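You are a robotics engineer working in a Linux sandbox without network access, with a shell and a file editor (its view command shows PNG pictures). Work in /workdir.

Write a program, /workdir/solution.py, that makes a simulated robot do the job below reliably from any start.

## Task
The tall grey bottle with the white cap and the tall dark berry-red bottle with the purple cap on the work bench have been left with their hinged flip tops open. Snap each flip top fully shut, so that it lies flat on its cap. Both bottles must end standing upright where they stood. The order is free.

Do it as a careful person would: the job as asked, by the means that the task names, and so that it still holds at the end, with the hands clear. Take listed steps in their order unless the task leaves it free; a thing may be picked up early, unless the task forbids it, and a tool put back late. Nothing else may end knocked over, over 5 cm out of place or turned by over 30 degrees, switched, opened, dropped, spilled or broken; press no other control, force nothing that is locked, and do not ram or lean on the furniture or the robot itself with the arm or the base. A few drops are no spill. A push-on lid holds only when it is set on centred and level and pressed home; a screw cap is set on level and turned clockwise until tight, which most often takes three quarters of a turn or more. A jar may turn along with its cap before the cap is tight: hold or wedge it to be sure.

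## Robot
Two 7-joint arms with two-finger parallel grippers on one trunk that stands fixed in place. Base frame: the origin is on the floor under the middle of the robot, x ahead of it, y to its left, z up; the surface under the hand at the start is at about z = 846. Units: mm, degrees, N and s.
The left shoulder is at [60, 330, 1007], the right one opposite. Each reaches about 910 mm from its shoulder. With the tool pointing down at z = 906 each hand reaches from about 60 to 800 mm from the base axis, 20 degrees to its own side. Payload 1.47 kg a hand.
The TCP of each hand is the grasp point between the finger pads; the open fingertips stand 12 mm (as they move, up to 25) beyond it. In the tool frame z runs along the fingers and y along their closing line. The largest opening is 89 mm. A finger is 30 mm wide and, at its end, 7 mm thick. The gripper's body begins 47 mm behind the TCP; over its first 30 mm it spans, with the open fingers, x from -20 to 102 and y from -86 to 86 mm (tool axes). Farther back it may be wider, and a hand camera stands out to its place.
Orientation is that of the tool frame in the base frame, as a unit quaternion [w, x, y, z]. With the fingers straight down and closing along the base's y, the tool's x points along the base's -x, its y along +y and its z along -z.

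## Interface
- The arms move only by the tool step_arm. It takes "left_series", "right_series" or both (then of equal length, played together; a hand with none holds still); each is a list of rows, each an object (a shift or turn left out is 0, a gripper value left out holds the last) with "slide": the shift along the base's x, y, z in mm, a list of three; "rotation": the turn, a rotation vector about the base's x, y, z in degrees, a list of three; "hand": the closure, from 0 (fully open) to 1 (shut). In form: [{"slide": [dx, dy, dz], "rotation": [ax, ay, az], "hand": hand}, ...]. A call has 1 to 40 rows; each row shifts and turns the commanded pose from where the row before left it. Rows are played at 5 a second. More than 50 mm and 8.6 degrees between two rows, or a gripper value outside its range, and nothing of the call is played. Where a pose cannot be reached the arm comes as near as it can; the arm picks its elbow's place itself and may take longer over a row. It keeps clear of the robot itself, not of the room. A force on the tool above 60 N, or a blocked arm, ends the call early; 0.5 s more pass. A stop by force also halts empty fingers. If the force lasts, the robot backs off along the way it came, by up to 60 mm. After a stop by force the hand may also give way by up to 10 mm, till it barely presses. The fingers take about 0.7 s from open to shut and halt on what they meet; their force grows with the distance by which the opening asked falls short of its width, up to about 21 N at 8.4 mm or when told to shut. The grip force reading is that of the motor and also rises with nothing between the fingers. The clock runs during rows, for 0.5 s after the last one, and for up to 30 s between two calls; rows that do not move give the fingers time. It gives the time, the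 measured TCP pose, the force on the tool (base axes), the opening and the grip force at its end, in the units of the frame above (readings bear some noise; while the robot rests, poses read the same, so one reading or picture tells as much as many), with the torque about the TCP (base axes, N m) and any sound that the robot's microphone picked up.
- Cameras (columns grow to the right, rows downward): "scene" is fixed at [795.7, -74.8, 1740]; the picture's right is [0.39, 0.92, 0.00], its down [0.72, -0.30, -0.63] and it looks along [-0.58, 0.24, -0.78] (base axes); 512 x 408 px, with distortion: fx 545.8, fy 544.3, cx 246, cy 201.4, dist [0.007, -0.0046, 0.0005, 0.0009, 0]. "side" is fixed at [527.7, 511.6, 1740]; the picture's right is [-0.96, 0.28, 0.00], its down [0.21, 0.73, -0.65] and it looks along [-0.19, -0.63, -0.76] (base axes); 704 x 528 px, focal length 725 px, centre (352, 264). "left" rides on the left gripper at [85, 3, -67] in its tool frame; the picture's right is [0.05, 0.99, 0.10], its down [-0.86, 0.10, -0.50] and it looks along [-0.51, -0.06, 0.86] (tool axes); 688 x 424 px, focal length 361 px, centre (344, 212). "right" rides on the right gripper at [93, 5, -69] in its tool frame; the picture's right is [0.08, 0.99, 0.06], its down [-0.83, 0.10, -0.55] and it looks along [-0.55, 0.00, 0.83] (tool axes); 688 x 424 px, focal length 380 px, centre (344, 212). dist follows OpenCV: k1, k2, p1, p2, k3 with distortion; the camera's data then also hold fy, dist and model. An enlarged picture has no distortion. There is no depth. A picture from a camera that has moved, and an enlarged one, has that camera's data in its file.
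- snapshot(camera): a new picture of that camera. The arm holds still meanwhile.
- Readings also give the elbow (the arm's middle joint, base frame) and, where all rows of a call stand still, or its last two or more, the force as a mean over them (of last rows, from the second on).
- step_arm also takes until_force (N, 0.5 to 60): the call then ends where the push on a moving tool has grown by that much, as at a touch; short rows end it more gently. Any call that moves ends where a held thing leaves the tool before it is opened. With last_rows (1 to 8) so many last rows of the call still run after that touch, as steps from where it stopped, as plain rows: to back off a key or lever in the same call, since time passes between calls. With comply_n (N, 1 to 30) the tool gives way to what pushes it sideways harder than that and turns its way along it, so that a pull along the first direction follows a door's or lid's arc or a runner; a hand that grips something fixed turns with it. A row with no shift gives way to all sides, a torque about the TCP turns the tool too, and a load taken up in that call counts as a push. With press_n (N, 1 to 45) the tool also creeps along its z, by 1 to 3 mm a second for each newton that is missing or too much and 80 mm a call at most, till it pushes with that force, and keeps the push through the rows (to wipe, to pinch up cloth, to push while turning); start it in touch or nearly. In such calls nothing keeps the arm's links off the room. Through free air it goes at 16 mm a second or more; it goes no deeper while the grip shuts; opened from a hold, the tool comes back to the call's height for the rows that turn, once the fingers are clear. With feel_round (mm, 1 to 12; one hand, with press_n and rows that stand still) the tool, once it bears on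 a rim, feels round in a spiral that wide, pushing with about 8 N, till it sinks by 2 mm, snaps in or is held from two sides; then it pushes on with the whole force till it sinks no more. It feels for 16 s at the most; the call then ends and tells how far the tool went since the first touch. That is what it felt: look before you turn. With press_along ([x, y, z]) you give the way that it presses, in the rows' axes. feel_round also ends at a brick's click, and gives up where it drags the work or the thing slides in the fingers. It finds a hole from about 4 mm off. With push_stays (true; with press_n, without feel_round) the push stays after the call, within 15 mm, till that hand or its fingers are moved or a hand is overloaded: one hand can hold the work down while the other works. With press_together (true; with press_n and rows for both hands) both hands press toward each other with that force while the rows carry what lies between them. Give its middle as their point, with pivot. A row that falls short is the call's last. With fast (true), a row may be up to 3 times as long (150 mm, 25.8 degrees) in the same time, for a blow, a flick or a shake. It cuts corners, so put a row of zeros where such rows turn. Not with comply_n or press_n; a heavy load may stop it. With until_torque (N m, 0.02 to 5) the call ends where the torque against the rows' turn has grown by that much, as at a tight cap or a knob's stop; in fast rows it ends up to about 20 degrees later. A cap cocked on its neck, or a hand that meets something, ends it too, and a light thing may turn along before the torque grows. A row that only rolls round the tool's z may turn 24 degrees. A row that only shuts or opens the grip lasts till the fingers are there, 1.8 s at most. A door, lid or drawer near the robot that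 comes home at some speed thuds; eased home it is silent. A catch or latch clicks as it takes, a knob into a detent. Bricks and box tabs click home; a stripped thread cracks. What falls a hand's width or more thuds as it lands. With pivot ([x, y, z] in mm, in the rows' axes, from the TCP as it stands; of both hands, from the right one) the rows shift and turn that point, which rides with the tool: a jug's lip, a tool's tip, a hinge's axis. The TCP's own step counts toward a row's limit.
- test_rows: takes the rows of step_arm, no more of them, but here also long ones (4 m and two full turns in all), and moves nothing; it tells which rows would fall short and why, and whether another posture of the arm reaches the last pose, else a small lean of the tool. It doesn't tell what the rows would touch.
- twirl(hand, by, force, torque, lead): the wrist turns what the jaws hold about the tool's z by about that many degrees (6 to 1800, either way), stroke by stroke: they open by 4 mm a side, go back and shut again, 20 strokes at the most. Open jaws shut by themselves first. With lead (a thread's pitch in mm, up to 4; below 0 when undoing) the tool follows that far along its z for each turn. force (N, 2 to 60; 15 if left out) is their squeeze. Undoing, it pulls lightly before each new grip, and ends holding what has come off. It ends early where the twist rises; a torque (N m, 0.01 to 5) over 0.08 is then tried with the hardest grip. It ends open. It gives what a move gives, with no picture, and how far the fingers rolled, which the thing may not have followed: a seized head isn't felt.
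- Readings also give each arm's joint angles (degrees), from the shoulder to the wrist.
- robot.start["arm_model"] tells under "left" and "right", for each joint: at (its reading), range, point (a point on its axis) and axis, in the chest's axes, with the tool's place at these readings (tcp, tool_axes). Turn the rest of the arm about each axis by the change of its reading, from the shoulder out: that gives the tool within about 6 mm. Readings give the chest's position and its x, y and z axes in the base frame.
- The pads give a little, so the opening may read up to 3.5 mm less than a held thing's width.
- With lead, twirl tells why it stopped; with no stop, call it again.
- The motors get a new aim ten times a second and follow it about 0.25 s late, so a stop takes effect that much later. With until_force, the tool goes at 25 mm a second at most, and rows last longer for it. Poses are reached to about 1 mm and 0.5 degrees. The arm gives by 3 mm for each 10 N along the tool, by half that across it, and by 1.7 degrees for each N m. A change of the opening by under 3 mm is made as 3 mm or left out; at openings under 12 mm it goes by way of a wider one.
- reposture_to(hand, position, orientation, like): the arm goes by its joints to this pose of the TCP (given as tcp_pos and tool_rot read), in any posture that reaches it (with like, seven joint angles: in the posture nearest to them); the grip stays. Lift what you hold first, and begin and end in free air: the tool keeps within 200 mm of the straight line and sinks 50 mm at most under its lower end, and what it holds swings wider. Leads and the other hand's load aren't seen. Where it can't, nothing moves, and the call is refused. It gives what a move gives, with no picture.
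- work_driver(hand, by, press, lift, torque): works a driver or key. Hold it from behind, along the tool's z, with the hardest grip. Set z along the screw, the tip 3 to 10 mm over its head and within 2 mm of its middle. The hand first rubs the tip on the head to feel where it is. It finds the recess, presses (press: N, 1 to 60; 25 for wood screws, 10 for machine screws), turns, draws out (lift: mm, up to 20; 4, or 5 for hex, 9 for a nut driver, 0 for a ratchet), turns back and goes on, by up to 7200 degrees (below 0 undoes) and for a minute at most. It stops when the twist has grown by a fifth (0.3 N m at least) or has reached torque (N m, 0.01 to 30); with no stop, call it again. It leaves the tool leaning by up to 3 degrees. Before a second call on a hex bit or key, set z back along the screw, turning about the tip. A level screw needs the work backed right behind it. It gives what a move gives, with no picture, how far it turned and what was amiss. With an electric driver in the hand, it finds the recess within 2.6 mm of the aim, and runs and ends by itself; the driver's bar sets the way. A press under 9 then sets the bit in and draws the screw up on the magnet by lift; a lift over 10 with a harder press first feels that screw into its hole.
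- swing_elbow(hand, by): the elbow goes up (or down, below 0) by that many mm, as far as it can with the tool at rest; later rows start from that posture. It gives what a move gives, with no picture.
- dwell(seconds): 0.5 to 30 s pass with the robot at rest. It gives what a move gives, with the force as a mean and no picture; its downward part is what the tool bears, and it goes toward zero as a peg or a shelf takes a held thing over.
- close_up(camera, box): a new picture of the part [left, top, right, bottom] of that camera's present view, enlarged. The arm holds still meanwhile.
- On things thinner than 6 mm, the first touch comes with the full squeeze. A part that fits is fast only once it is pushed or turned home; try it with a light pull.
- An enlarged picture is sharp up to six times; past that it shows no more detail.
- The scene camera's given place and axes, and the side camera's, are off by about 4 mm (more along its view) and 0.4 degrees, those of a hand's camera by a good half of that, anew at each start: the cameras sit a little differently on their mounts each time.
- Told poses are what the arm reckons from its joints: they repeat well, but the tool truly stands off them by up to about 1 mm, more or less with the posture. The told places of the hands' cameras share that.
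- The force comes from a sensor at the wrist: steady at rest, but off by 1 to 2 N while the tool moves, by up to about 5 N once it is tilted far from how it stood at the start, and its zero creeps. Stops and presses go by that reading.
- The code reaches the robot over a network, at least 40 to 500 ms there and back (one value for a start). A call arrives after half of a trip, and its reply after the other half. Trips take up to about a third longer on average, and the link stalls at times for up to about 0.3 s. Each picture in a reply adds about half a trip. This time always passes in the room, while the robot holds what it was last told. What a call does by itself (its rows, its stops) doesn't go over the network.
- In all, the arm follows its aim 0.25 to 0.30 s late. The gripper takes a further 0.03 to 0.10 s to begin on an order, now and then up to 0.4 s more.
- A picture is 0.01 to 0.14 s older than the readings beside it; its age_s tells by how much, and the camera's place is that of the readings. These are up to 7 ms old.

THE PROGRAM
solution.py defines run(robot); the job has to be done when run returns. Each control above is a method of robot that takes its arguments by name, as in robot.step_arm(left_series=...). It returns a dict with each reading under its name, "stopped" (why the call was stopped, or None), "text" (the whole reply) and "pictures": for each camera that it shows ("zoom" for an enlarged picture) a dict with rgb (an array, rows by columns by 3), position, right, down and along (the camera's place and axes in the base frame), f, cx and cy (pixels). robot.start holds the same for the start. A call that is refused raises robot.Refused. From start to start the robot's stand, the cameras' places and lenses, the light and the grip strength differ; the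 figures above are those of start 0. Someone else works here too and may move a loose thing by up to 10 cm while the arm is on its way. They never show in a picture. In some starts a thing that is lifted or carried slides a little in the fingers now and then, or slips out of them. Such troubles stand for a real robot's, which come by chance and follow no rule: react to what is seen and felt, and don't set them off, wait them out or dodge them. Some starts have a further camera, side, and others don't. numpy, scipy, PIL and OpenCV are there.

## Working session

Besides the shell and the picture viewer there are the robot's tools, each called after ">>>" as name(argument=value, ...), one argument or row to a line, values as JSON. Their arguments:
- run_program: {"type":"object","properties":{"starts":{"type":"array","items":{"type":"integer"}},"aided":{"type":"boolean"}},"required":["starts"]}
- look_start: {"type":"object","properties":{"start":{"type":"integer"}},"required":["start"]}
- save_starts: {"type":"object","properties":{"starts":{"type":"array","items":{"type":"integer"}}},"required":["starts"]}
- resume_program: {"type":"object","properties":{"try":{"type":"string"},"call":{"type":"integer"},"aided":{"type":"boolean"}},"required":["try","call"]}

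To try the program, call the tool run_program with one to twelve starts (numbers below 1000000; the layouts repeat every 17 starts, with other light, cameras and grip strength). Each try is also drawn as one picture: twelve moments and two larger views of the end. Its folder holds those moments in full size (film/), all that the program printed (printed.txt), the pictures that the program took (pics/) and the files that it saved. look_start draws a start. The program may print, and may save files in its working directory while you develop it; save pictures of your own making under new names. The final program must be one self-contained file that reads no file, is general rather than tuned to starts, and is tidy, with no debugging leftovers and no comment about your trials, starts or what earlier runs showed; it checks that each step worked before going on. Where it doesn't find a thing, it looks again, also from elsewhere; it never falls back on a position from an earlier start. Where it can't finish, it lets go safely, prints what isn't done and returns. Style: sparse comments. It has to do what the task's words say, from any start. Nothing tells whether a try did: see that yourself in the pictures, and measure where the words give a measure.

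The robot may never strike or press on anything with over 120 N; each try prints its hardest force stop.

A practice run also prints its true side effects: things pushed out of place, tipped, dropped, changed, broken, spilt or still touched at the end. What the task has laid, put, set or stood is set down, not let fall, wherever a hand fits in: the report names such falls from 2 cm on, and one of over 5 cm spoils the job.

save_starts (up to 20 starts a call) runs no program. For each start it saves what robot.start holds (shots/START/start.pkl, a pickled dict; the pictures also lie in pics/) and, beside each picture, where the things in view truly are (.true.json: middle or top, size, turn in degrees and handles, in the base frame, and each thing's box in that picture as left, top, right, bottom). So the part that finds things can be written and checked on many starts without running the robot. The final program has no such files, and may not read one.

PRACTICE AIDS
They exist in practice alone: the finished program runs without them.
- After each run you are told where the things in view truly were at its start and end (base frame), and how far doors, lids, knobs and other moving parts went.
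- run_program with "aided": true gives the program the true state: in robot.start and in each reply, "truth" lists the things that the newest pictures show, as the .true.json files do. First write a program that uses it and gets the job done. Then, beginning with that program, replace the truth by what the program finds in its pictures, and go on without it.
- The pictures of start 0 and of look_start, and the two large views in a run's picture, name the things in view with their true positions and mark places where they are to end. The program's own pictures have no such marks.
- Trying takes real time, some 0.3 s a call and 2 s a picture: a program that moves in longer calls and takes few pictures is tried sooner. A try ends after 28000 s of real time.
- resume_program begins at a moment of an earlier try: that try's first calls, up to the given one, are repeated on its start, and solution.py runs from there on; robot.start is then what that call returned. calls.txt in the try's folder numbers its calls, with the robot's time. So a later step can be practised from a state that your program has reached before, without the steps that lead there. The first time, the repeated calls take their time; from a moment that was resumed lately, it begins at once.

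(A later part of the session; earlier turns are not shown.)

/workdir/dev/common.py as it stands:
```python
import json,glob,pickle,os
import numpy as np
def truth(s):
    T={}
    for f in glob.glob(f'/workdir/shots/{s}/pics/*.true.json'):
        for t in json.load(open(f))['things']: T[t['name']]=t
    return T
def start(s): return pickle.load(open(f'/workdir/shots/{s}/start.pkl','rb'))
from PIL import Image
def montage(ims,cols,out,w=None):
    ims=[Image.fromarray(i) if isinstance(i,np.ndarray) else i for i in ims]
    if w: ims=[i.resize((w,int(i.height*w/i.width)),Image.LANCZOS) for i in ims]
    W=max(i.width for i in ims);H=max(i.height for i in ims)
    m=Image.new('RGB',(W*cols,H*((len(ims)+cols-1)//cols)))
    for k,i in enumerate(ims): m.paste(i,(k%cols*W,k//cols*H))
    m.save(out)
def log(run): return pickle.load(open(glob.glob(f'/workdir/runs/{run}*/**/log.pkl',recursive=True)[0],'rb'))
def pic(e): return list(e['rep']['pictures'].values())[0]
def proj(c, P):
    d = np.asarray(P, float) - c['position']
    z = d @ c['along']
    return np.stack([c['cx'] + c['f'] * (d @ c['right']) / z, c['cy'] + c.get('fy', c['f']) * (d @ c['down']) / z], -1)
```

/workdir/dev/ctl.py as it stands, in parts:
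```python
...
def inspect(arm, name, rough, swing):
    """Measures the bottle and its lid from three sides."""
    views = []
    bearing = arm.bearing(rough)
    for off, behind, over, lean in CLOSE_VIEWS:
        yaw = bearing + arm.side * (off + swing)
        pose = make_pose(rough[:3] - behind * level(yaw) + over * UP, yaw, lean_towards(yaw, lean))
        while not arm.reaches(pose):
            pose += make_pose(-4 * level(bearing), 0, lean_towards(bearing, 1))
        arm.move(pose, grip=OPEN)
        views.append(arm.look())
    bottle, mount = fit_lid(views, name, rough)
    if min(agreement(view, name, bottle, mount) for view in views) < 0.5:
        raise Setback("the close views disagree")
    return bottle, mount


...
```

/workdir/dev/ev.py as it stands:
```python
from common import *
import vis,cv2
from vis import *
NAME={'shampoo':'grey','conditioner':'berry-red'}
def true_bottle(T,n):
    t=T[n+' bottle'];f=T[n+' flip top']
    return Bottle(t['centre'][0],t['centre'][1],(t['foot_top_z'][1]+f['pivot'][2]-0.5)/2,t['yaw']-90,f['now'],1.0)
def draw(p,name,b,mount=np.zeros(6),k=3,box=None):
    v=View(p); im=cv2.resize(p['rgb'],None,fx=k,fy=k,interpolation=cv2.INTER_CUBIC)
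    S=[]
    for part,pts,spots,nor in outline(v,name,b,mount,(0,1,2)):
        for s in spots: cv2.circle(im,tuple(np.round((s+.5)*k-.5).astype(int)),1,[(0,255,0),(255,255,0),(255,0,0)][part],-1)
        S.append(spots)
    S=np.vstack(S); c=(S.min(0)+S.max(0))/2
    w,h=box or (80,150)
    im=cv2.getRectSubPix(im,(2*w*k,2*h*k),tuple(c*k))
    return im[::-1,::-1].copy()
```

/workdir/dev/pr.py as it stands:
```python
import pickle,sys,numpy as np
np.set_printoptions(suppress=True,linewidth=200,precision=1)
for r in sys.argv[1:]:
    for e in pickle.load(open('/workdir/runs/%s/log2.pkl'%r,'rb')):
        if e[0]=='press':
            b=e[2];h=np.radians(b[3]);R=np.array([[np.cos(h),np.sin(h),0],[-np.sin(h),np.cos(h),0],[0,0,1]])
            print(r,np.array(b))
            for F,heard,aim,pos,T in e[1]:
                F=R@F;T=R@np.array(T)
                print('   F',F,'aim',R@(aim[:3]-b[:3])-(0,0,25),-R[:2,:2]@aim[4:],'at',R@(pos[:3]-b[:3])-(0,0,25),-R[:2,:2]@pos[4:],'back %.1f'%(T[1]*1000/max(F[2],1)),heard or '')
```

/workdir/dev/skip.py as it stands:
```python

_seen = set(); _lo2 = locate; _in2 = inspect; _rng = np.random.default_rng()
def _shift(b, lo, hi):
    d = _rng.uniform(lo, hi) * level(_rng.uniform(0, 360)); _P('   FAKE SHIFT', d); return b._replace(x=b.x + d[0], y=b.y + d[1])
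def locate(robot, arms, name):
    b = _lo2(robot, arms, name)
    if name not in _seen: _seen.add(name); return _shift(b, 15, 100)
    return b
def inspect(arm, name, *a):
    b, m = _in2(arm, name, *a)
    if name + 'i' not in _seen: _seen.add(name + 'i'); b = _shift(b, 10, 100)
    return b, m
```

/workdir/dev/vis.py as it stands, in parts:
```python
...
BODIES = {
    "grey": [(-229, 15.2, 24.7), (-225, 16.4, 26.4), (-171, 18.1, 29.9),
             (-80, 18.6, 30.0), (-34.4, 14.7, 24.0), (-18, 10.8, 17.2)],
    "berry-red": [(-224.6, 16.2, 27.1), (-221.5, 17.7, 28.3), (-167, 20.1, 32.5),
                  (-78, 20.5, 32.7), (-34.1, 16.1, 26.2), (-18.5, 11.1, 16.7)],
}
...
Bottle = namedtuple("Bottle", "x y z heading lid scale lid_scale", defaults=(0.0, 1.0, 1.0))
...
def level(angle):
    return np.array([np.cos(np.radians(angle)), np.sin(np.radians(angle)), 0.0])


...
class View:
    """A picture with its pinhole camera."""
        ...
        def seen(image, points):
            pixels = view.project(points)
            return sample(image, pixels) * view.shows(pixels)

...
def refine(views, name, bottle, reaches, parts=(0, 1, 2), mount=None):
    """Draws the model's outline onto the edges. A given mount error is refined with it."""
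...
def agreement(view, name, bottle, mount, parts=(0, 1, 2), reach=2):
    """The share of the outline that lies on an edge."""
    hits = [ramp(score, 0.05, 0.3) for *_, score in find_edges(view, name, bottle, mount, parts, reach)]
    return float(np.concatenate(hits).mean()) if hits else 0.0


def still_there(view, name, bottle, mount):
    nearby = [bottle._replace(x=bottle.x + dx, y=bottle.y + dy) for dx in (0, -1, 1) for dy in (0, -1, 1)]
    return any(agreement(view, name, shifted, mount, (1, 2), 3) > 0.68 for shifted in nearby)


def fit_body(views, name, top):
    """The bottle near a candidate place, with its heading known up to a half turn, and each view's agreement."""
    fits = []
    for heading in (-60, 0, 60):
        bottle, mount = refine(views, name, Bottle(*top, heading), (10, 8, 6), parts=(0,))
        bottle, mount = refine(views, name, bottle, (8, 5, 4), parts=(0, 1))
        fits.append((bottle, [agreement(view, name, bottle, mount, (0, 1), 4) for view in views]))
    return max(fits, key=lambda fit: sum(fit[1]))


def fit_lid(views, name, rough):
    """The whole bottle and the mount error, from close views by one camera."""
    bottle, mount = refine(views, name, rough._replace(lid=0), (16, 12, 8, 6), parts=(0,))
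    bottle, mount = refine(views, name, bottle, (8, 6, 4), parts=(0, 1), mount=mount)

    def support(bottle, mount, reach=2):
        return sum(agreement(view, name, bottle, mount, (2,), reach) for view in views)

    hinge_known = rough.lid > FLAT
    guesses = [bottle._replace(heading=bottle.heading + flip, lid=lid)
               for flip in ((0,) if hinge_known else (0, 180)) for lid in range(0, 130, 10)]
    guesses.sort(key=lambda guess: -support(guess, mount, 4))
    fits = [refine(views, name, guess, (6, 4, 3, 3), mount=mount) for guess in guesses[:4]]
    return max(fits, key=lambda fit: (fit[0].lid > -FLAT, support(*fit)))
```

>>> run_program(
  starts=[20,21,22,23],
)

```text
start 20: the program ran to its end; ended at 191 s after 126 calls; force stops 0; side effects: none; picture: runs/013_start20/film.png
truly, at the start (base frame, mm): shampoo flip top middle [575.0, 74.0, 1103.0], turned to 65.0 degrees (shut 0.0, open 150.0); conditioner flip top middle [566.0, -157.0, 1098.0], turned to 55.2 degrees (shut 0.0, open 150.0); conditioner bottle middle [575.0, -160.0, 970.0], turned 71.0 degrees
truly, at the end (base frame, mm): shampoo flip top middle [582.0, 85.0, 1093.0], turned to -0.0 degrees (shut 0.0, open 150.0); conditioner flip top middle [575.0, -160.0, 1088.0], turned to 0.0 degrees (shut 0.0, open 150.0); conditioner bottle middle [575.0, -160.0, 970.0], turned 71.0 degrees
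truly, parts that move: shampoo flip top turns from 0 (shut) to 150 (open) degrees: 65 at the start, 0 to 65 on the way, -0 at the end; conditioner flip top turns from 0 (shut) to 150 (open) degrees: 55.2 at the start, 0 to 55.2 on the way, 0 at the end; face steamer switch turns from -12 (shut) to 12 (open) degrees: -12 at the start, -12 to -12 on the way, -12 at the end; nail lamp start button slides from 0 (shut) to 2 (open) mm: -0 at the start, -0 to -0 on the way, -0 at the end; wax warmer dial turns from 0 (shut) to 180 (open) degrees: 0 at the start, 0 to 0 on the way, 0 at the end; roller set lid turns from 0 (shut) to 105 (open) degrees: -0 at the start, -0 to -0 on the way, -0 at the end; roller set switch turns from -12 (shut) to 12 (open) degrees: -12 at the start, -12 to -12 on the way, -12 at the end
The grey bottle's flip top is shut.
The berry-red bottle's flip top is shut.

start 21: the program ran to its end; ended at 202 s after 132 calls; force stops 0; side effects: none; picture: runs/013_start21/film.png
truly, at the start (base frame, mm): shampoo flip top middle [512.0, 137.0, 1103.0], turned to 56.6 degrees (shut 0.0, open 150.0); conditioner flip top middle [538.0, -97.0, 1099.0], turned to 69.7 degrees (shut 0.0, open 150.0); conditioner bottle middle [552.0, -99.0, 971.0], turned 83.0 degrees; shampoo bottle middle [521.0, 133.0, 973.0], turned 67.0 degrees
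truly, at the end (base frame, mm): shampoo flip top middle [521.0, 133.0, 1093.0], turned to -0.0 degrees (shut 0.0, open 150.0); conditioner flip top middle [552.0, -99.0, 1088.0], turned to -0.0 degrees (shut 0.0, open 150.0); shampoo bottle middle [521.0, 133.0, 973.0], turned 67.0 degrees; conditioner bottle middle [552.0, -99.0, 971.0], turned 83.0 degrees
truly, parts that move: shampoo flip top turns from 0 (shut) to 150 (open) degrees: 56.6 at the start, -0 to 56.6 on the way, -0 at the end; conditioner flip top turns from 0 (shut) to 150 (open) degrees: 69.7 at the start, -0 to 69.7 on the way, -0 at the end; face steamer switch turns from -12 (shut) to 12 (open) degrees: -12 at the start, -12 to -12 on the way, -12 at the end; nail lamp start button slides from 0 (shut) to 2 (open) mm: -0 at the start, -0 to -0 on the way, -0 at the end; wax warmer dial turns from 0 (shut) to 180 (open) degrees: 0 at the start, 0 to 0 on the way, 0 at the end; roller set switch turns from -12 (shut) to 12 (open) degrees: -12 at the start, -12 to -12 on the way, -12 at the end; roller set lid turns from 0 (shut) to 105 (open) degrees: -0 at the start, -0 to -0 on the way, -0 at the end
The grey bottle's flip top is shut.
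The berry-red bottle's flip top is shut.

start 22: the program ran to its end; ended at 209 s after 128 calls; force stops 0; side effects: none; picture: runs/013_start22/film.png
truly, at the start (base frame, mm): shampoo flip top middle [518.0, 179.0, 1090.0], turned to 65.0 degrees (shut 0.0, open 150.0); conditioner flip top middle [542.0, -71.0, 1085.0], turned to 65.0 degrees (shut 0.0, open 150.0); conditioner bottle middle [550.0, -61.0, 957.0], turned 144.0 degrees; shampoo bottle middle [530.0, 184.0, 959.0], turned 111.0 degrees
truly, at the end (base frame, mm): shampoo flip top middle [530.0, 183.0, 1080.0], turned to -0.0 degrees (shut 0.0, open 150.0); conditioner flip top middle [550.0, -61.0, 1075.0], turned to -0.0 degrees (shut 0.0, open 150.0); shampoo bottle middle [530.0, 183.0, 959.0], turned 111.0 degrees
truly, parts that move: shampoo flip top turns from 0 (shut) to 150 (open) degrees: 65 at the start, -0 to 65 on the way, -0 at the end; conditioner flip top turns from 0 (shut) to 150 (open) degrees: 65 at the start, -0 to 65 on the way, -0 at the end; face steamer switch turns from -12 (shut) to 12 (open) degrees: -12 at the start, -12 to -12 on the way, -12 at the end; nail lamp start button slides from 0 (shut) to 2 (open) mm: -0 at the start, -0 to -0 on the way, -0 at the end; wax warmer dial turns from 0 (shut) to 180 (open) degrees: 0 at the start, 0 to 0 on the way, 0 at the end; roller set lid turns from 0 (shut) to 105 (open) degrees: -0 at the start, -0 to -0 on the way, -0 at the end; roller set switch turns from -12 (shut) to 12 (open) degrees: -12 at the start, -12 to -12 on the way, -12 at the end
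The grey bottle's flip top is shut.
The berry-red bottle's flip top is shut.

start 23: the program ran to its end; ended at 211 s after 137 calls; force stops 0; side effects: none; picture: runs/013_start23/film.png
truly, at the start (base frame, mm): shampoo flip top middle [498.0, 133.0, 1104.0], turned to 65.0 degrees (shut 0.0, open 150.0); conditioner flip top middle [485.0, -131.0, 1099.0], turned to 65.0 degrees (shut 0.0, open 150.0); shampoo bottle middle [506.0, 123.0, 974.0], turned 39.0 degrees; conditioner bottle middle [497.0, -130.0, 971.0], turned 95.0 degrees
truly, at the end (base frame, mm): shampoo flip top middle [505.0, 124.0, 1094.0], turned to -0.0 degrees (shut 0.0, open 150.0); conditioner flip top middle [497.0, -130.0, 1089.0], turned to -0.0 degrees (shut 0.0, open 150.0); conditioner bottle middle [497.0, -130.0, 971.0], turned 95.0 degrees; shampoo bottle middle [505.0, 123.0, 974.0], turned 39.0 degrees
truly, parts that move: shampoo flip top turns from 0 (shut) to 150 (open) degrees: 65 at the start, -0 to 65 on the way, -0 at the end; conditioner flip top turns from 0 (shut) to 150 (open) degrees: 65 at the start, -0 to 65 on the way, -0 at the end; face steamer switch turns from -12 (shut) to 12 (open) degrees: -12 at the start, -12 to -12 on the way, -12 at the end; nail lamp start button slides from 0 (shut) to 2 (open) mm: -0 at the start, -0 to -0 on the way, -0 at the end; wax warmer dial turns from 0 (shut) to 180 (open) degrees: 0 at the start, 0 to 0 on the way, 0 at the end; roller set lid turns from 0 (shut) to 105 (open) degrees: -0 at the start, -0 to -0 on the way, -0 at the end; roller set switch turns from -12 (shut) to 12 (open) degrees: -12 at the start, -12 to -12 on the way, -12 at the end
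The grey bottle's flip top is shut.
The berry-red bottle's flip top is shut.
```

```bash
cd /workdir/runs; for r in 013*; do echo == $r; cut -c1-170 $r/out.txt; done
```

```text
== 013_start20
cand 4 [0.93, 0.27, 0.27]
locate grey [ 576.5   83.8 1091.6   67.1    0.     1.     1. ]
   FAKE SHIFT [-13.3 -12.    0. ]
 fit grey [ 562.7   74.8 1101.4   72.7   71.8    1.     1. ] [-0.2 -0.  -1.4] [0.78, 0.23, 0.39] [0.63, 0.27, 0.59]
  SETBACK the close views disagree
cand 4 [0.94, 0.28, 0.27]
locate grey [ 577.1   84.1 1091.    65.2    0.     1.     1. ]
 fit grey [ 582.3   85.2 1089.6   55.8   64.8    1.     1. ] [-0.3 -0.4 -0.5] [0.97, 0.99, 0.98] [1.0, 1.0, 0.98]
   FAKE SHIFT [-47.3  -3.2   0. ]
 hover left yaw 56 skew 0 [ 0.  0. -0.] 0.46
  SETBACK it is no longer where it was measured
cand 4 [0.95, 0.28, 0.27]
locate grey [ 576.6   84.  1091.6   68.     0.     1.     1. ]
 fit grey [ 582.3   85.2 1089.8   55.8   65.4    1.     1. ] [-0.3 -0.3 -0.9] [1.0, 0.98, 0.97] [0.99, 0.99, 0.95]
 hover left yaw 56 skew 0 [ 0.  0. -0.] 0.83
 press touch dz -2.2 Fmax 6 side 0.9 click at [(-2, 6)]
 fit grey [ 582.3   85.  1089.1   55.7   -0.1    1.     1. ] [-0.4 -0.9 -0.5] [1.0, 0.98, 0.97] [1.0, 1.0, 0.98]
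cand 4 [1.17]
locate berry-red [ 577.3 -160.2 1085.3  -19.     0.     1.     1. ]
   FAKE SHIFT [ 31.9 -53.6   0. ]
 fit berr [ 608.2 -214.9 1107.4  -42.5   11.4    1.     1. ] [ 0.4  0.3 -1.2] [0.38, 0.4, 0.36] [0.43, 0.54, 0.44]
  SETBACK the close views disagree
cand 4 [1.19]
locate berry-red [ 577.3 -160.  1085.4  -18.8    0.     1.     1. ]
 fit berr [ 574.4 -160.9 1081.3  -18.8   55.     1.     1. ] [-0.9 -0.2  4.7] [0.94, 0.98, 0.93] [0.84, 1.0, 0.91]
   FAKE SHIFT [-11.5  -0.7   0. ]
 hover right yaw -19 skew 0 [ 0. -0.  0.] 0.28
  SETBACK it is no longer where it was measured
cand 4 [1.18]
locate berry-red [ 577.5 -160.2 1085.3  -19.1    0.     1.     1. ]
 fit berr [ 575.3 -161.1 1081.3  -18.7   55.2    1.     1. ] [-0.3 -0.2  5.2] [0.84, 0.99, 0.96] [0.58, 1.0, 0.95]
 hover right yaw -19 skew 0 [ 0. -0.  0.] 0.85
 press touch dz 0.5 Fmax 6 side 1.0 click at [(-2, 6)]
 fit berr [ 574.8 -160.9 1082.1  -19.     3.3    1.     1. ] [-0.7  0.5  3.4] [1.0, 0.97, 0.97] [0.99, 0.97, 1.0]
== 013_start21
cand 4 [0.9, 0.29, 0.26]
locate grey [ 517.6  132.4 1092.5  -39.1    0.     1.     1. ]
   FAKE SHIFT [ 16.7 -54.9   0. ]
 fit grey [ 529.1   69.8 1112.3  -25.4   17.4    1.     1. ] [-0.2  0.5  0.9] [0.24, 0.4, 0.32] [0.21, 0.37, 0.38]
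  SETBACK the close views disagree
cand 4 [0.89, 0.29, 0.26]
locate grey [ 517.2  132.4 1092.2  -39.5    0.     1.     1. ]
 fit grey [ 520.8  133.3 1088.3  -23.4   56.8    1.     1. ] [0.5 0.8 6.5] [0.99, 0.84, 0.8] [0.97, 0.94, 0.83]
   FAKE SHIFT [37.4 70.4  0. ]
 hover left yaw 157 skew 0 [-0.  0.  0.] 0.32
  SETBACK it is no longer where it was measured
cand 4 [0.89, 0.29, 0.26]
locate grey [ 516.6  133.5 1091.7  -30.4    0.     1.     1. ]
 fit grey [ 520.5  132.8 1087.9  -23.8   57.1    1.     1. ] [0.6 0.1 6. ] [0.93, 0.89, 0.85] [0.93, 0.94, 0.98]
 hover left yaw 156 skew 0 [-0.  0.  0.] 0.59
 press touch dz -0.2 Fmax 26 side 1.7 click at [(-2, 26)]
 fit grey [ 520.7  132.9 1087.1  -22.8    1.8    1.     1. ] [ 0.7 -0.1  5.4] [1.0, 0.85, 0.86] [1.0, 0.99, 0.97]
cand 4 [1.06]
locate berry-red [ 546.6  -98.6 1085.6   -6.7    0.     1.     1. ]
   FAKE SHIFT [58.9 45.8  0. ]
 fit berr [ 601.   -49.6 1104.   -27.3   15.3    1.     1. ] [0.3 0.4 0.2] [0.25, 0.33, 0.45] [0.38, 0.49, 0.48]
  SETBACK the close views disagree
cand 4 [1.07]
locate berry-red [ 546.7  -99.2 1085.1   -6.5    0.     1.     1. ]
 fit berr [ 550.7  -97.7 1080.7   -6.4   70.3    1.     1. ] [ 0.4 -1.8  3.3] [0.99, 0.94, 0.93] [0.98, 0.94, 0.97]
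   FAKE SHIFT [-3.2 68.7  0. ]
 hover right yaw -6 skew 0 [ 0. -0.  0.] 0.44
  SETBACK it is no longer where it was measured
cand 4 [1.06]
locate berry-red [ 547.1  -99.2 1085.3   -7.1    0.     1.     1. ]
 fit berr [ 550.2  -97.2 1084.1   -6.5   69.2    1.     1. ] [-0.5  0.1  0.3] [0.98, 0.98, 0.95] [0.99, 0.94, 0.93]
 hover right yaw -6 skew 0 [ 0. -0.  0.] 0.82
 press touch dz -0.6 Fmax 17 side 1.7 click at [(-2, 17)]
 fit berr [ 551.3  -97.3 1082.8   -6.3    2.1    1.     1. ] [ 0.6 -0.4  1.8] [0.99, 0.96, 0.92] [1.0, 0.95, 0.95]
== 013_start22
cand 4 [0.85, 0.27, 0.25]
locate grey [ 532.5  182.3 1069.    19.3    0.     1.     1. ]
   FAKE SHIFT [-42.   26.7   0. ]
 fit grey [ 487.2  214.5 1071.2   12.    18.     1.     1. ] [ 1.3 -0.5 -0.2] [0.5, 0.53, 0.5] [0.64, 0.48, 0.55]
  SETBACK the close views disagree
cand 4 [0.86, 0.28, 0.26]
locate grey [ 532.3  182.1 1068.8   19.2    0.     1.     1. ]
 fit grey [ 529.3  183.8 1073.7   19.7   65.     1.     1. ] [0.2 1.  0.2] [0.94, 0.82, 0.8] [0.85, 0.89, 0.9]
   FAKE SHIFT [-39.4  22.    0. ]
 hover left yaw 20 skew 0 [ 0.  0. -0.] 0.45
  SETBACK it is no longer where it was measured
cand 4 [0.88, 0.28, 0.26]
locate grey [ 532.7  182.2 1068.8   19.4    0.     1.     1. ]
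 fit grey [ 529.6  183.4 1073.    20.    65.8    1.     1. ] [-0.1  0.3  0.2] [0.95, 0.88, 0.83] [0.86, 0.95, 0.9]
 hover left yaw 20 skew 0 [ 0.  0. -0.] 0.83
 press touch dz 0.8 Fmax 10 side 1.3 click at [(-2, 10)]
 fit grey [ 529.3  183.4 1073.7   20.3   -0.3    1.     1. ] [-0.1  0.7  0.6] [1.0, 0.83, 0.71] [1.0, 0.91, 0.95]
cand 4 [0.9]
locate berry-red [ 551.4  -64.3 1065.1   54.5    0.     1.     1. ]
   FAKE SHIFT [-29.2  73.5   0. ]
 fit berr [ 524.7    7.1 1064.5   32.2  120.9    1.     1. ] [0.4 0.1 2. ] [0.2, 0.53, 0.33] [0.11, 0.55, 0.45]
  SETBACK the close views disagree
cand 4 [0.9]
locate berry-red [ 551.2  -64.5 1065.3   54.3    0.     1.     1. ]
 fit berr [ 550.1  -61.1 1068.3   53.5   65.7    1.     1. ] [ 2.8  0.7 -0.2] [0.95, 0.96, 0.96] [0.97, 0.93, 0.98]
   FAKE SHIFT [45.4 45.9  0. ]
 hover right yaw -112 skew 15 [-3.7 -9.3  0. ] 0.37
  SETBACK it is no longer where it was measured
cand 4 [0.89]
locate berry-red [ 551.1  -64.3 1065.7   54.4    0.     1.     1. ]
 fit berr [ 549.6  -61.1 1069.4   53.9   65.5    1.     1. ] [ 2.5  1.  -2.1] [0.99, 0.94, 0.97] [1.0, 0.87, 0.97]
 hover right yaw -126 skew 0 [-0. -0.  0.] 0.7
 press touch dz -0.5 Fmax 10 side 1.5 click at [(-2, 10)]
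 fit berr [ 549.5  -61.3 1067.9   53.5    1.7    1.     1. ] [ 2.5  0.4 -1.7] [0.98, 0.97, 0.97] [0.94, 0.95, 0.98]
== 013_start23
cand 4 [0.75, 0.45, 0.41]
locate grey [ 507.   123.6 1086.6  -51.4    0.     1.     1. ]
   FAKE SHIFT [-57.5  -7.8   0. ]
 fit grey [ 450.5  114.3 1102.6  -39.3  119.2    1.     1. ] [-0.1  0.7  1.7] [0.3, 0.51, 0.42] [0.31, 0.61, 0.4]
  SETBACK the close views disagree
cand 4 [0.74, 0.45, 0.41]
locate grey [ 506.8  123.6 1086.8  -51.     0.     1.     1. ]
 fit grey [ 505.   123.3 1089.1  -50.3   64.6    1.     1. ] [ 0.4  0.4 -2.2] [0.96, 0.9, 0.87] [0.95, 0.97, 0.89]
   FAKE SHIFT [-5.1 76.1  0. ]
 hover left yaw 130 skew 0 [-0.  0.  0.] 0.24
  SETBACK it is no longer where it was measured
cand 4 [0.77, 0.44, 0.41]
locate grey [ 507.3  123.6 1086.2  -51.1    0.     1.     1. ]
 fit grey [ 505.5  123.1 1088.7  -51.1   64.9    1.     1. ] [ 0.1  0.1 -2.1] [0.98, 0.85, 0.84] [0.98, 0.96, 0.88]
 hover left yaw 129 skew 0 [-0.  0.  0.] 0.97
 press touch dz -0.7 Fmax 35 side 1.6 click at [(-2, 35)]
 fit grey [ 505.1  123.4 1090.2  -51.2   -1.     1.     1. ] [ 0.1  1.1 -1.6] [0.97, 0.83, 0.86] [0.92, 0.97, 1.0]
cand 4 [1.07]
locate berry-red [ 498.7 -129.9 1079.6    6.9    0.     1.     1. ]
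   FAKE SHIFT [95.8  3.   0. ]
 fit berr [ 596.1 -125.8 1079.5    4.2  122.6    1.     1. ] [-0.4 -0.   0.9] [0.5, 0.22, 0.35] [0.68, 0.04, 0.41]
  SETBACK the close views disagree
cand 4 [1.06]
locate berry-red [ 498.6 -130.  1079.9    7.4    0.     1.     1. ]
 fit berr [ 496.5 -129.5 1083.4    5.2   65.     1.     1. ] [-0.3  1.  -2. ] [1.0, 0.97, 0.96] [1.0, 0.97, 1.0]
   FAKE SHIFT [ 21.4 -42.2   0. ]
 hover right yaw -175 skew 0 [-0. -0.  0.] 0.23
  SETBACK it is no longer where it was measured
cand 4 [1.06]
locate berry-red [ 498.5 -130.  1079.6    6.8    0.     1.     1. ]
 fit berr [ 497. -130. 1083.    5.   64.    1.    1.] [-0.1  0.8 -1.6] [0.99, 0.98, 0.99] [0.97, 0.94, 0.98]
 hover right yaw 5 skew 0 [ 0.  0. -0.] 0.83
 press touch dz -0.3 Fmax 30 side 2.4 click at [(-2, 30)]
 fit berr [ 496.6 -129.6 1082.1    5.     1.1    1.     1. ] [-0.3  0.3 -1.3] [1.0, 0.98, 0.97] [1.0, 0.99, 0.99]
```

```bash
cd /workdir/dev; cat > t7.py <<'E'
from ev import *
import sys
from multiprocessing import Pool
np.set_printoptions(suppress=True,linewidth=200,precision=2)
OPT=[((0,-1,1),3),((0,-1.5,1.5),3),((0,-1.5,1.5),4),((0,-1,1,-2,2),2),((0,-1,1,-2,2),3)]
def st(v,name,b,m,g,reach): return max(agreement(v,name,b._replace(x=b.x+dx,y=b.y+dy),m,(1,2),reach) for dx in g for dy in g)
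def one(r):
    out=[];rng=np.random.default_rng(1)
    for e in pickle.load(open(r+'/log2.pkl','rb')):
        if e[0]=='fit': b=Bottle(*e[4]);m=e[5]
        if e[0]=='hover':
            v=View(e[2][0]);name=e[1];hb=Bottle(*e[4])
            if abs(hb.x-b.x)>.01: out.append((0,r,[st(v,name,hb,m,*o) for o in OPT]));continue
            out.append((1,r,[st(v,name,b,m,*o) for o in OPT]))
            for k in range(3):
                d=rng.uniform(10,50)*level(rng.uniform(0,360))
                out.append((0,r,[st(v,name,b._replace(x=b.x+d[0],y=b.y+d[1]),m,*o) for o in OPT]))
    return out
if __name__=='__main__':
    cv2.setNumThreads(1)
    R=sum(Pool().map(one,sorted(sum((glob.glob('/workdir/runs/%s*'%a) for a in sys.argv[1:]),[]))),[])
    for k,o in enumerate(OPT):
        T=np.sort([r[2][k] for r in R if r[0]]);F=np.sort([r[2][k] for r in R if not r[0]])[::-1]
        print(o,len(T),T[:6],len(F),F[:8])
E
OMP_NUM_THREADS=1 python t7.py 008 009 010 013
cat > t8.py <<'E'
from ev import *
import sys
from multiprocessing import Pool
np.set_printoptions(suppress=True,linewidth=200,precision=2)
OPT=[(16,12,8,6),(24,24,16,12,8,6),(32,24,16,12,8,6),(40,32,24,16,12,8,6)]
def one(r):
    out=[];rng=np.random.default_rng(1);seen=set()
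    for e in pickle.load(open(r+'/log2.pkl','rb')):
        if e[0]=='fit' and e[1] not in seen:
            b=Bottle(*e[4]);name=e[1];V=[View(p) for p in e[2]]
            if min(agreement(v,name,b,e[5]) for v in V)<.6: continue
            seen.add(name)
            for D in (5,10,15,20):
                d=D*level(rng.uniform(0,360));g=Bottle(b.x+d[0],b.y+d[1],b.z+rng.uniform(-8,8),b.heading+rng.uniform(-25,25))
                o=[]
                for rs in OPT:
                    f,m=refine(V,name,g,rs,parts=(0,)); f,m=refine(V,name,f,(8,6,4),parts=(0,1),mount=m)
                    o.append(np.linalg.norm(np.array(f[:3])-b[:3])<4 and abs((f.heading-b.heading+90)%180-90)<6)
                out.append((D,name,o))
    return out
if __name__=='__main__':
    cv2.setNumThreads(1)
    R=sum(Pool().map(one,sorted(sum((glob.glob('/workdir/runs/%s*'%a) for a in sys.argv[1:]),[]))),[])
    for n in BODIES:
      for D in (5,10,15,20): print(n,D,np.mean([r[2] for r in R if r[:2]==(D,n)],0))
E
OMP_NUM_THREADS=1 python t8.py 008 009 010 013
```

```text
((0, -1, 1), 3) 58 [0.78 0.8  0.82 0.83 0.83 0.83] 182 [0.65 0.63 0.63 0.61 0.59 0.58 0.57 0.57]
((0, -1.5, 1.5), 3) 58 [0.72 0.82 0.82 0.82 0.83 0.83] 182 [0.66 0.65 0.63 0.62 0.61 0.6  0.6  0.56]
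((0, -1.5, 1.5), 4) 58 [0.82 0.82 0.82 0.83 0.83 0.83] 182 [0.78 0.71 0.71 0.68 0.66 0.65 0.64 0.64]
((0, -1, 1, -2, 2), 2) 58 [0.73 0.76 0.8  0.81 0.82 0.82] 182 [0.57 0.57 0.56 0.54 0.53 0.52 0.5  0.49]
((0, -1, 1, -2, 2), 3) 58 [0.78 0.82 0.83 0.83 0.83 0.83] 182 [0.7  0.66 0.63 0.63 0.63 0.62 0.61 0.6 ]
grey 5 [1. 1. 1. 1.]
grey 10 [0.91 1.   1.   1.  ]
grey 15 [0.64 0.95 1.   1.  ]
grey 20 [0.   0.45 0.77 0.91]
berry-red 5 [1. 1. 1. 1.]
berry-red 10 [1. 1. 1. 1.]
berry-red 15 [0.95 1.   1.   1.  ]
berry-red 20 [0.5 1.  1.  1. ]
```

```bash
cd /workdir/dev; python - <<'E'
s=open('vis.py').read()
a=s.index("    nearby = [");b=s.index("def fit_body(")
s=s[:a]+'''    play = (0, -1, 1, -2, 2)
    nearby = [bottle._replace(x=bottle.x + dx, y=bottle.y + dy) for dx in play for dy in play]
    return any(agreement(view, name, shifted, mount, (1, 2)) > 0.63 for shifted in nearby)


'''+s[b:]
s=s.replace("(16, 12, 8, 6), parts=(0,))","(40, 32, 24, 16, 12, 8, 6), parts=(0,))")
open('vis.py','w').write(s)
c=open('ctl.py').read()
c=c.replace('''    if min(agreement(view, name, bottle, mount) for view in views) < 0.5:
''','''    shares = [agreement(view, name, bottle, mount) for view in views]
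    if min(shares) < 0.55 or np.mean(shares) < 0.7:
''')
open('ctl.py','w').write(c)
open('skip.py','w').write("\nWRIST_REACH = 570.0\n")
E
cat vis.py ctl.py dbg.py skip.py > ../solution.py
```

```text
(no output)
```

>>> run_program(
  starts=[2,29,37,26],
)

```text
start 2: the program ran to its end; ended at 305 s after 176 calls; force stops 2, the hardest at 67 N; side effects: none; picture: runs/014_start2/film.png
truly, at the start (base frame, mm): shampoo flip top middle [561.0, 118.0, 1089.0], turned to 76.3 degrees (shut 0.0, open 150.0); conditioner flip top middle [567.0, -118.0, 1084.0], turned to 65.0 degrees (shut 0.0, open 150.0); conditioner bottle middle [579.0, -116.0, 956.0], turned 99.0 degrees; shampoo bottle middle [574.0, 126.0, 958.0], turned 121.0 degrees
truly, at the end (base frame, mm): shampoo flip top middle [574.0, 125.0, 1079.0], turned to -0.0 degrees (shut 0.0, open 150.0); conditioner flip top middle [579.0, -116.0, 1074.0], turned to -0.0 degrees (shut 0.0, open 150.0); shampoo bottle middle [574.0, 125.0, 959.0], turned 121.0 degrees
truly, parts that move: shampoo flip top turns from 0 (shut) to 150 (open) degrees: 76.3 at the start, -0 to 76.3 on the way, -0 at the end; conditioner flip top turns from 0 (shut) to 150 (open) degrees: 65 at the start, -0 to 65 on the way, -0 at the end; face steamer switch turns from -12 (shut) to 12 (open) degrees: -12 at the start, -12 to -12 on the way, -12 at the end; nail lamp start button slides from 0 (shut) to 2 (open) mm: -0 at the start, -0 to -0 on the way, -0 at the end; wax warmer dial turns from 0 (shut) to 180 (open) degrees: 0 at the start, 0 to 0 on the way, 0 at the end; roller set switch turns from -12 (shut) to 12 (open) degrees: -12 at the start, -12 to -12 on the way, -12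 at the end; roller set lid turns from 0 (shut) to 105 (open) degrees: -0 at the start, -0 to -0 on the way, -0 at the end
The grey bottle's flip top is shut.
The berry-red bottle's flip top is shut.

start 29: the program ran to its end; ended at 307 s after 207 calls; force stops 0; side effects: berry conditioner tipped; berry conditioner on the floor; berry conditioner was pushed out of place; picture: runs/014_start29/film.png
truly, at the start (base frame, mm): shampoo flip top middle [544.0, 159.0, 1099.0], turned to 61.1 degrees (shut 0.0, open 150.0); conditioner flip top middle [570.0, -79.0, 1094.0], turned to 65.0 degrees (shut 0.0, open 150.0); conditioner bottle middle [576.0, -68.0, 966.0], turned 152.0 degrees; shampoo bottle middle [553.0, 165.0, 968.0], turned 123.0 degrees
truly, at the end (base frame, mm): shampoo flip top middle [553.0, 165.0, 1089.0], turned to -0.0 degrees (shut 0.0, open 150.0); conditioner flip top middle [7.0, -527.0, 25.0], turned to 8.7 degrees (shut 0.0, open 150.0); shampoo bottle middle [553.0, 165.0, 968.0], turned 123.0 degrees
truly, parts that move: shampoo flip top turns from 0 (shut) to 150 (open) degrees: 61.1 at the start, -0 to 61.1 on the way, -0 at the end; conditioner flip top turns from 0 (shut) to 150 (open) degrees: 65 at the start, 5 to 65 on the way, 8.7 at the end; face steamer switch turns from -12 (shut) to 12 (open) degrees: -12 at the start, -12 to -12 on the way, -12 at the end; nail lamp start button slides from 0 (shut) to 2 (open) mm: -0 at the start, -0 to -0 on the way, -0 at the end; wax warmer dial turns from 0 (shut) to 180 (open) degrees: 0 at the start, 0 to 0 on the way, 0 at the end; roller set switch turns from -12 (shut) to 12 (open) degrees: -12 at the start, -12 to -12 on the way, -12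 at the end; roller set lid turns from 0 (shut) to 105 (open) degrees: -0 at the start, -0 to -0 on the way, -0 at the end
The grey bottle's flip top is shut.
Not done: the berry-red bottle: it was not found standing on the bench.

start 37: the program ran to its end; ended at 138 s after 85 calls; force stops 0; side effects: none; picture: runs/014_start37/film.png
truly, at the start (base frame, mm): shampoo flip top middle [575.0, 74.0, 1103.0], turned to 65.0 degrees (shut 0.0, open 150.0); conditioner flip top middle [566.0, -157.0, 1098.0], turned to 55.2 degrees (shut 0.0, open 150.0); shampoo bottle middle [582.0, 85.0, 973.0], turned 146.0 degrees; conditioner bottle middle [575.0, -160.0, 970.0], turned 71.0 degrees
truly, at the end (base frame, mm): shampoo flip top middle [582.0, 85.0, 1093.0], turned to -0.0 degrees (shut 0.0, open 150.0); conditioner flip top middle [575.0, -160.0, 1088.0], turned to -0.0 degrees (shut 0.0, open 150.0); conditioner bottle middle [575.0, -160.0, 970.0], turned 71.0 degrees
truly, parts that move: shampoo flip top turns from 0 (shut) to 150 (open) degrees: 65 at the start, -0 to 65 on the way, -0 at the end; conditioner flip top turns from 0 (shut) to 150 (open) degrees: 55.2 at the start, -0 to 55.2 on the way, -0 at the end; face steamer switch turns from -12 (shut) to 12 (open) degrees: -12 at the start, -12 to -12 on the way, -12 at the end; nail lamp start button slides from 0 (shut) to 2 (open) mm: -0 at the start, -0 to -0 on the way, -0 at the end; wax warmer dial turns from 0 (shut) to 180 (open) degrees: 0 at the start, 0 to 0 on the way, 0 at the end; roller set lid turns from 0 (shut) to 105 (open) degrees: -0 at the start, -0 to -0 on the way, -0 at the end; roller set switch turns from -12 (shut) to 12 (open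) degrees: -12 at the start, -12 to -12 on the way, -12 at the end
The grey bottle's flip top is shut.
The berry-red bottle's flip top is shut.

start 26: the program ran to its end; ended at 227 s after 128 calls; force stops 1, the hardest at 66 N; side effects: none; picture: runs/014_start26/film.png
truly, at the start (base frame, mm): shampoo flip top middle [563.0, 171.0, 1099.0], turned to 65.0 degrees (shut 0.0, open 150.0); conditioner flip top middle [543.0, -87.0, 1094.0], turned to 70.2 degrees (shut 0.0, open 150.0); conditioner bottle middle [554.0, -80.0, 966.0], turned 124.0 degrees
truly, at the end (base frame, mm): shampoo flip top middle [575.0, 171.0, 1088.0], turned to -0.0 degrees (shut 0.0, open 150.0); conditioner flip top middle [554.0, -80.0, 1083.0], turned to -0.0 degrees (shut 0.0, open 150.0); shampoo bottle middle [575.0, 171.0, 968.0], turned 91.0 degrees; conditioner bottle middle [554.0, -80.0, 966.0], turned 124.0 degrees
truly, parts that move: shampoo flip top turns from 0 (shut) to 150 (open) degrees: 65 at the start, -0 to 65 on the way, -0 at the end; conditioner flip top turns from 0 (shut) to 150 (open) degrees: 70.2 at the start, -0 to 70.2 on the way, -0 at the end; face steamer switch turns from -12 (shut) to 12 (open) degrees: -12 at the start, -12 to -12 on the way, -12 at the end; nail lamp start button slides from 0 (shut) to 2 (open) mm: -0 at the start, -0 to -0 on the way, -0 at the end; wax warmer dial turns from 0 (shut) to 180 (open) degrees: 0 at the start, 0 to 0 on the way, 0 at the end; roller set switch turns from -12 (shut) to 12 (open) degrees: -12 at the start, -12 to -12 on the way, -12 at the end
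The grey bottle's flip top is shut.
The berry-red bottle's flip top is shut.
```

```bash
cd /workdir/runs; for r in 014*; do echo == $r; grep -v -e cand -e locate $r/out.txt | cut -c1-170; done
```

```text
== 014_start2
 fit grey [ 574.1  126.5 1074.3   30.4   76.6    1.     1. ] [ 0.6 -0.7  3.3] [0.98, 0.9, 0.89] [0.96, 0.79, 1.0]
 hover left yaw 45 skew 15 [-7.  -7.1  0. ] 0.83
  SHORT left [ 590.8  134.5 1060.2   45.4   -7.    -7.1] stopped in row 1 (left hand): the arm was blocked; the commanded pose is now the measured one []
 press touch dz -1.6 Fmax 45 side 2.7 click at []
 fit grey [ 573.3  126.5 1075.2   31.5    7.9    1.     1. ] [ 1.4 -0.1  3.6] [0.99, 0.92, 0.88] [1.0, 0.94, 1.0]
 hover left yaw 47 skew 15 [-6.9 -7.3  0. ] 0.83
  SHORT left [ 589.8  134.8 1052.7   46.5   -6.9   -7.3] stopped in row 1 (left hand): the force on the tool passed its limit at 62 N (the readings are from after the sto
 press touch dz -2.2 Fmax 46 side 3.1 click at [(-2, 4)]
 fit grey [ 574.1  126.  1074.9   31.4    0.3    1.     1. ] [ 0.8 -0.3  4. ] [1.0, 0.96, 0.87] [1.0, 1.0, 1.0]
 fit berr [ 579.1 -115.6 1069.4    9.8   65.6    1.     1. ] [-1.9 -1.8 -2.6] [0.98, 0.96, 0.9] [0.96, 0.96, 0.97]
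 hover right yaw -35 skew -45 [12.3 -8.6  0. ] 0.85
  SHORT right [ 596.5 -113.1 1062.7  -35.2   12.3   -8.6] stopped in row 3 (right hand): the arm was blocked (hand on something outside); the commanded pose is now the me
 press touch dz -2.0 Fmax 39 side 2.1 click at []
 fit berr [ 578.6 -115.7 1070.1    9.7    8.     1.     1. ] [-2.  -1.1 -2.8] [1.0, 0.98, 0.96] [0.99, 1.0, 1.0]
 hover right yaw -35 skew -45 [12.2 -8.7  0. ] 0.84
  SHORT right [ 595.9 -113.2 1062.8  -35.3   12.2   -8.7] stopped in row 3 (right hand): the arm was blocked (hand on something outside); the commanded pose is now the me
 press touch dz -2.5 Fmax 39 side 1.8 click at []
 fit berr [ 578.5 -115.7 1070.8    9.2    8.1    1.     1. ] [-2.4 -1.1 -3.1] [0.99, 0.96, 0.89] [1.0, 0.94, 1.0]
 hover right yaw -36 skew -45 [12.2 -8.8  0. ] 0.92
  SHORT right [ 595.9 -113.3 1041.1  -35.8   12.2   -8.8] stopped in row 1 (right hand): the force on the tool passed its limit at 67 N (the readings are from after the s
 press touch dz -3.5 Fmax 43 side 2.2 click at [(-2, 3)]
 fit berr [ 579.5 -115.5 1069.4    8.8    1.4    1.     1. ] [-1.7 -1.8 -2.2] [1.0, 0.96, 0.91] [1.0, 0.94, 1.0]
== 014_start26
 fit grey [ 574.7  171.5 1083.7    0.5   65.2    1.     1. ] [-1.8  0.5 -0.2] [0.97, 0.88, 0.9] [0.98, 0.91, 1.0]
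 hover left yaw 45 skew 45 [-7.  -7.1  0. ] 0.82
 press touch dz -6.9 Fmax 1 side 0.7 click at []
 fit grey [ 574.5  171.8 1084.8    0.2    6.9    1.     1. ] [-1.9  1.2 -0.6] [0.95, 0.86, 0.87] [0.91, 0.95, 1.0]
 hover left yaw 45 skew 45 [-7.  -7.1  0. ] 0.94
 press touch dz -1.7 Fmax 42 side 0.9 click at [(-2, 42)]
 fit grey [ 575.5  171.5 1084.2    1.6   -0.7    1.     1. ] [-2.5  0.6  1.1] [1.0, 0.89, 0.91] [1.0, 0.91, 1.0]
 fit berr [ 554.4  -79.3 1077.5   33.7   70.2    1.     1. ] [-0.9 -1.6 -1.2] [0.99, 0.96, 0.97] [1.0, 0.99, 0.99]
 hover right yaw -101 skew 45 [ -2.9 -14.7   0. ] 1.0
 press touch dz -6.1 Fmax 1 side 0.7 click at []
 fit berr [ 553.8  -79.6 1078.4   34.1    7.3    1.     1. ] [-1.1 -1.3 -1.5] [0.95, 0.96, 0.97] [0.94, 0.99, 1.0]
 hover right yaw -101 skew 45 [ -2.8 -14.7   0. ] 0.99
  SHORT right [ 567.9  -69.4 1055.  -100.9   -2.8  -14.7] stopped in row 1 (right hand): the force on the tool passed its limit at 66 N (the readings are from after the s
 press touch dz -1.4 Fmax 44 side 1.0 click at [(-2, 4)]
 fit berr [ 553.3  -79.8 1078.4   34.4    0.4    1.     1. ] [-1.7 -1.2 -1.8] [0.97, 0.97, 0.94] [0.96, 0.99, 1.0]
== 014_start29
 fit grey [ 552.9  165.  1082.5   32.6   61.7    1.     1. ] [-0.7  0.9 -0.7] [0.95, 0.84, 0.83] [0.9, 0.88, 0.92]
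 hover left yaw 48 skew 15 [-3.4 -3.7  0. ] 0.84
  SHORT left [ 570.9  172.1 1073.4   47.6   -3.4   -3.7] stopped in row 1 (left hand): the arm was blocked; the commanded pose is now the measured one []
 press touch dz 0.3 Fmax 44 side 1.4 click at [(-2, 3)]
 fit grey [ 553.3  164.6 1082.5   33.2   -0.     1.     1. ] [-1.4  0.8  0.5] [0.98, 0.83, 0.85] [1.0, 1.0, 0.97]
 fit berr [ 575.4  -68.  1078.6   61.7   65.7    1.     1. ] [-0.1 -0.8 -1.1] [0.96, 0.95, 0.97] [0.97, 0.99, 1.0]
 hover right yaw -73 skew 45 [  4.3 -14.4   0. ] 1.0
  SHORT right [ 583.3  -52.4 1068.6  -73.3    4.3  -14.4] stopped in row 3 (right hand): the arm was blocked (hand on something outside); the commanded pose is now the me
  HEARD thud
 press touch dz -1.4 Fmax 42 side 1.1 click at [(-1, 0)]
 fit berr [ 569.1  -69.9 1031.1   34.7   10.6    1.     1. ] [-0.1  0.4  1.1] [0.34, 0.31, 0.37] [0.36, 0.72, 0.26]
  SETBACK the close views disagree
  SETBACK it was not found standing on the bench
  SETBACK it was not found standing on the bench
  SETBACK it was not found standing on the bench
  SETBACK it was not found standing on the bench
  SETBACK it was not found standing on the bench
== 014_start37
 fit grey [ 581.4   85.7 1087.3   55.8   64.3    1.     1. ] [3.  0.4 6.3] [0.99, 0.98, 0.97] [0.98, 1.0, 0.95]
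 hover left yaw 56 skew 0 [ -8.4 -12.4   0. ] 0.9
 press touch dz -0.5 Fmax 37 side 2.9 click at [(-2, 37)]
 fit grey [ 582.1   85.2 1087.4   57.3    0.1    1.     1. ] [2.4 0.3 6.5] [1.0, 0.98, 0.93] [1.0, 1.0, 0.99]
 fit berr [ 574.3 -160.7 1081.2  -18.    53.7    1.     1. ] [ 0.  -1.5 -2.5] [0.88, 0.92, 0.91] [0.67, 0.93, 0.98]
 hover right yaw -48 skew -30 [ 6.7 -7.4  0. ] 0.84
  SHORT right [ 592.4 -165.1 1069.2  -48.     6.7   -7.4] stopped in row 1 (right hand): the arm was blocked (hand on something outside); the commanded pose is now the me
 press touch dz 0.1 Fmax 42 side 2.3 click at [(-2, 3)]
 fit berr [ 574.9 -160.6 1081.6  -18.5    0.6    1.     1. ] [-0.2 -1.1 -3.9] [0.98, 0.91, 0.97] [1.0, 0.91, 1.0]
```

```bash
cd /workdir/dev; python pr.py 014_start29 | tail -13; grep SHORT ../runs/014_start29/out.txt | cut -c50-; ls ../runs/014_start29/film; grep -n "" ../runs/014_start29/calls.txt | sed -n 58,82p | tr '\n' ';'
```

```text
   F [-0.1 -0.3  3.7] aim [17.5  0.5  8.8] [10.6 10.6] at [17.7  0.5 11.4] [10.8 10.6] back 17.0 
   F [-0.1 -0.3  7.1] aim [17.5  0.5  5. ] [10.6 10.6] at [17.8  0.6 11. ] [11.1 10.7] back 13.8 
   F [-0.2  0.1 11.4] aim [17.5  0.5  1. ] [10.6 10.6] at [18.   0.4 10.3] [11.2 10.9] back 10.7 
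   F [ 0.  -0.2 14.5] aim [17.5  0.5 -3. ] [10.6 10.6] at [18.3  0.4  9.9] [11.6 11.1] back 12.5 
   F [-0.2 -0.5 18.6] aim [17.5  0.5 -7. ] [10.6 10.6] at [17.9  0.6  9.1] [11.7 11.3] back 11.1 
   F [ 0.   0.4 21.9] aim [ 17.5   0.5 -11. ] [10.6 10.6] at [18.1  0.5  8.7] [12.  11.5] back 10.8 
   F [-0.1  0.4 26.3] aim [ 17.5   0.5 -15. ] [10.6 10.6] at [18.9  0.3  8.4] [12.1 11.7] back 8.9 
   F [ 0.   0.6 28.9] aim [ 17.5   0.5 -19. ] [10.6 10.6] at [18.5  0.5  8.2] [12.4 11.9] back 9.9 
   F [-0.3  0.4 33. ] aim [ 17.5   0.5 -23. ] [10.6 10.6] at [19.1  0.4  8. ] [12.7 12.1] back 8.1 
   F [ 0.1 -0.  37.5] aim [ 17.5   0.5 -27. ] [10.6 10.6] at [19.6  0.4  8. ] [13.  12.4] back 10.3 
   F [-0.1  0.3 41.5] aim [ 17.5   0.5 -31. ] [10.6 10.6] at [20.1  0.3  7.8] [13.3 12.5] back 8.8 
   F [ 1.  -0.5 -0.6] aim [ 17.5   0.5 -35. ] [10.6 10.6] at [21.8 -0.6  4.6] [13.9 12.4] back 140.2 
   F [ 0.4 -0.3 -0.4] aim [17.5  0.5 16.8] [10.6 10.6] at [17.2  0.6 18.9] [10.4 10.9] back 54.2 thud
  -3.7] stopped in row 1 (left hand): the arm was blocked; the commanded pose is now the measured one []
  -14.4] stopped in row 3 (right hand): the arm was blocked (hand on something outside); the commanded pose is now the measured one []
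00_0s.png
01_24s.png
02_56s.png
03_80s.png
04_104s.png
05_139s.png
06_167s.png
07_195s.png
08_224s.png
09_252s.png
10_280s.png
11_307s.png
58:58 103.7 s snapshot;59:59 105.6 s step_arm;60:60 114.7 s step_arm;61:61 115.9 s step_arm;62:62 118.6 s step_arm;63:63 124.0 s step_arm;64:64 125.9 s step_arm;65:65 127.6 s step_arm;66:66 128.9 s step_arm;67:67 130.4 s step_arm;68:68 131.9 s step_arm;69:69 133.3 s step_arm;70:70 134.8 s step_arm;71:71 136.4 s step_arm;72:72 137.8 s step_arm;73:73 139.4 s step_arm;74:74 140.9 s step_arm;75:75 142.4 s step_arm;76:76 144.4 s step_arm;77:77 146.2 s step_arm;78:78 147.7 s step_arm;79:79 148.8 s step_arm;80:80 151.7 s step_arm;81:81 152.1 s snapshot;82:82 154.8 s step_arm;
```

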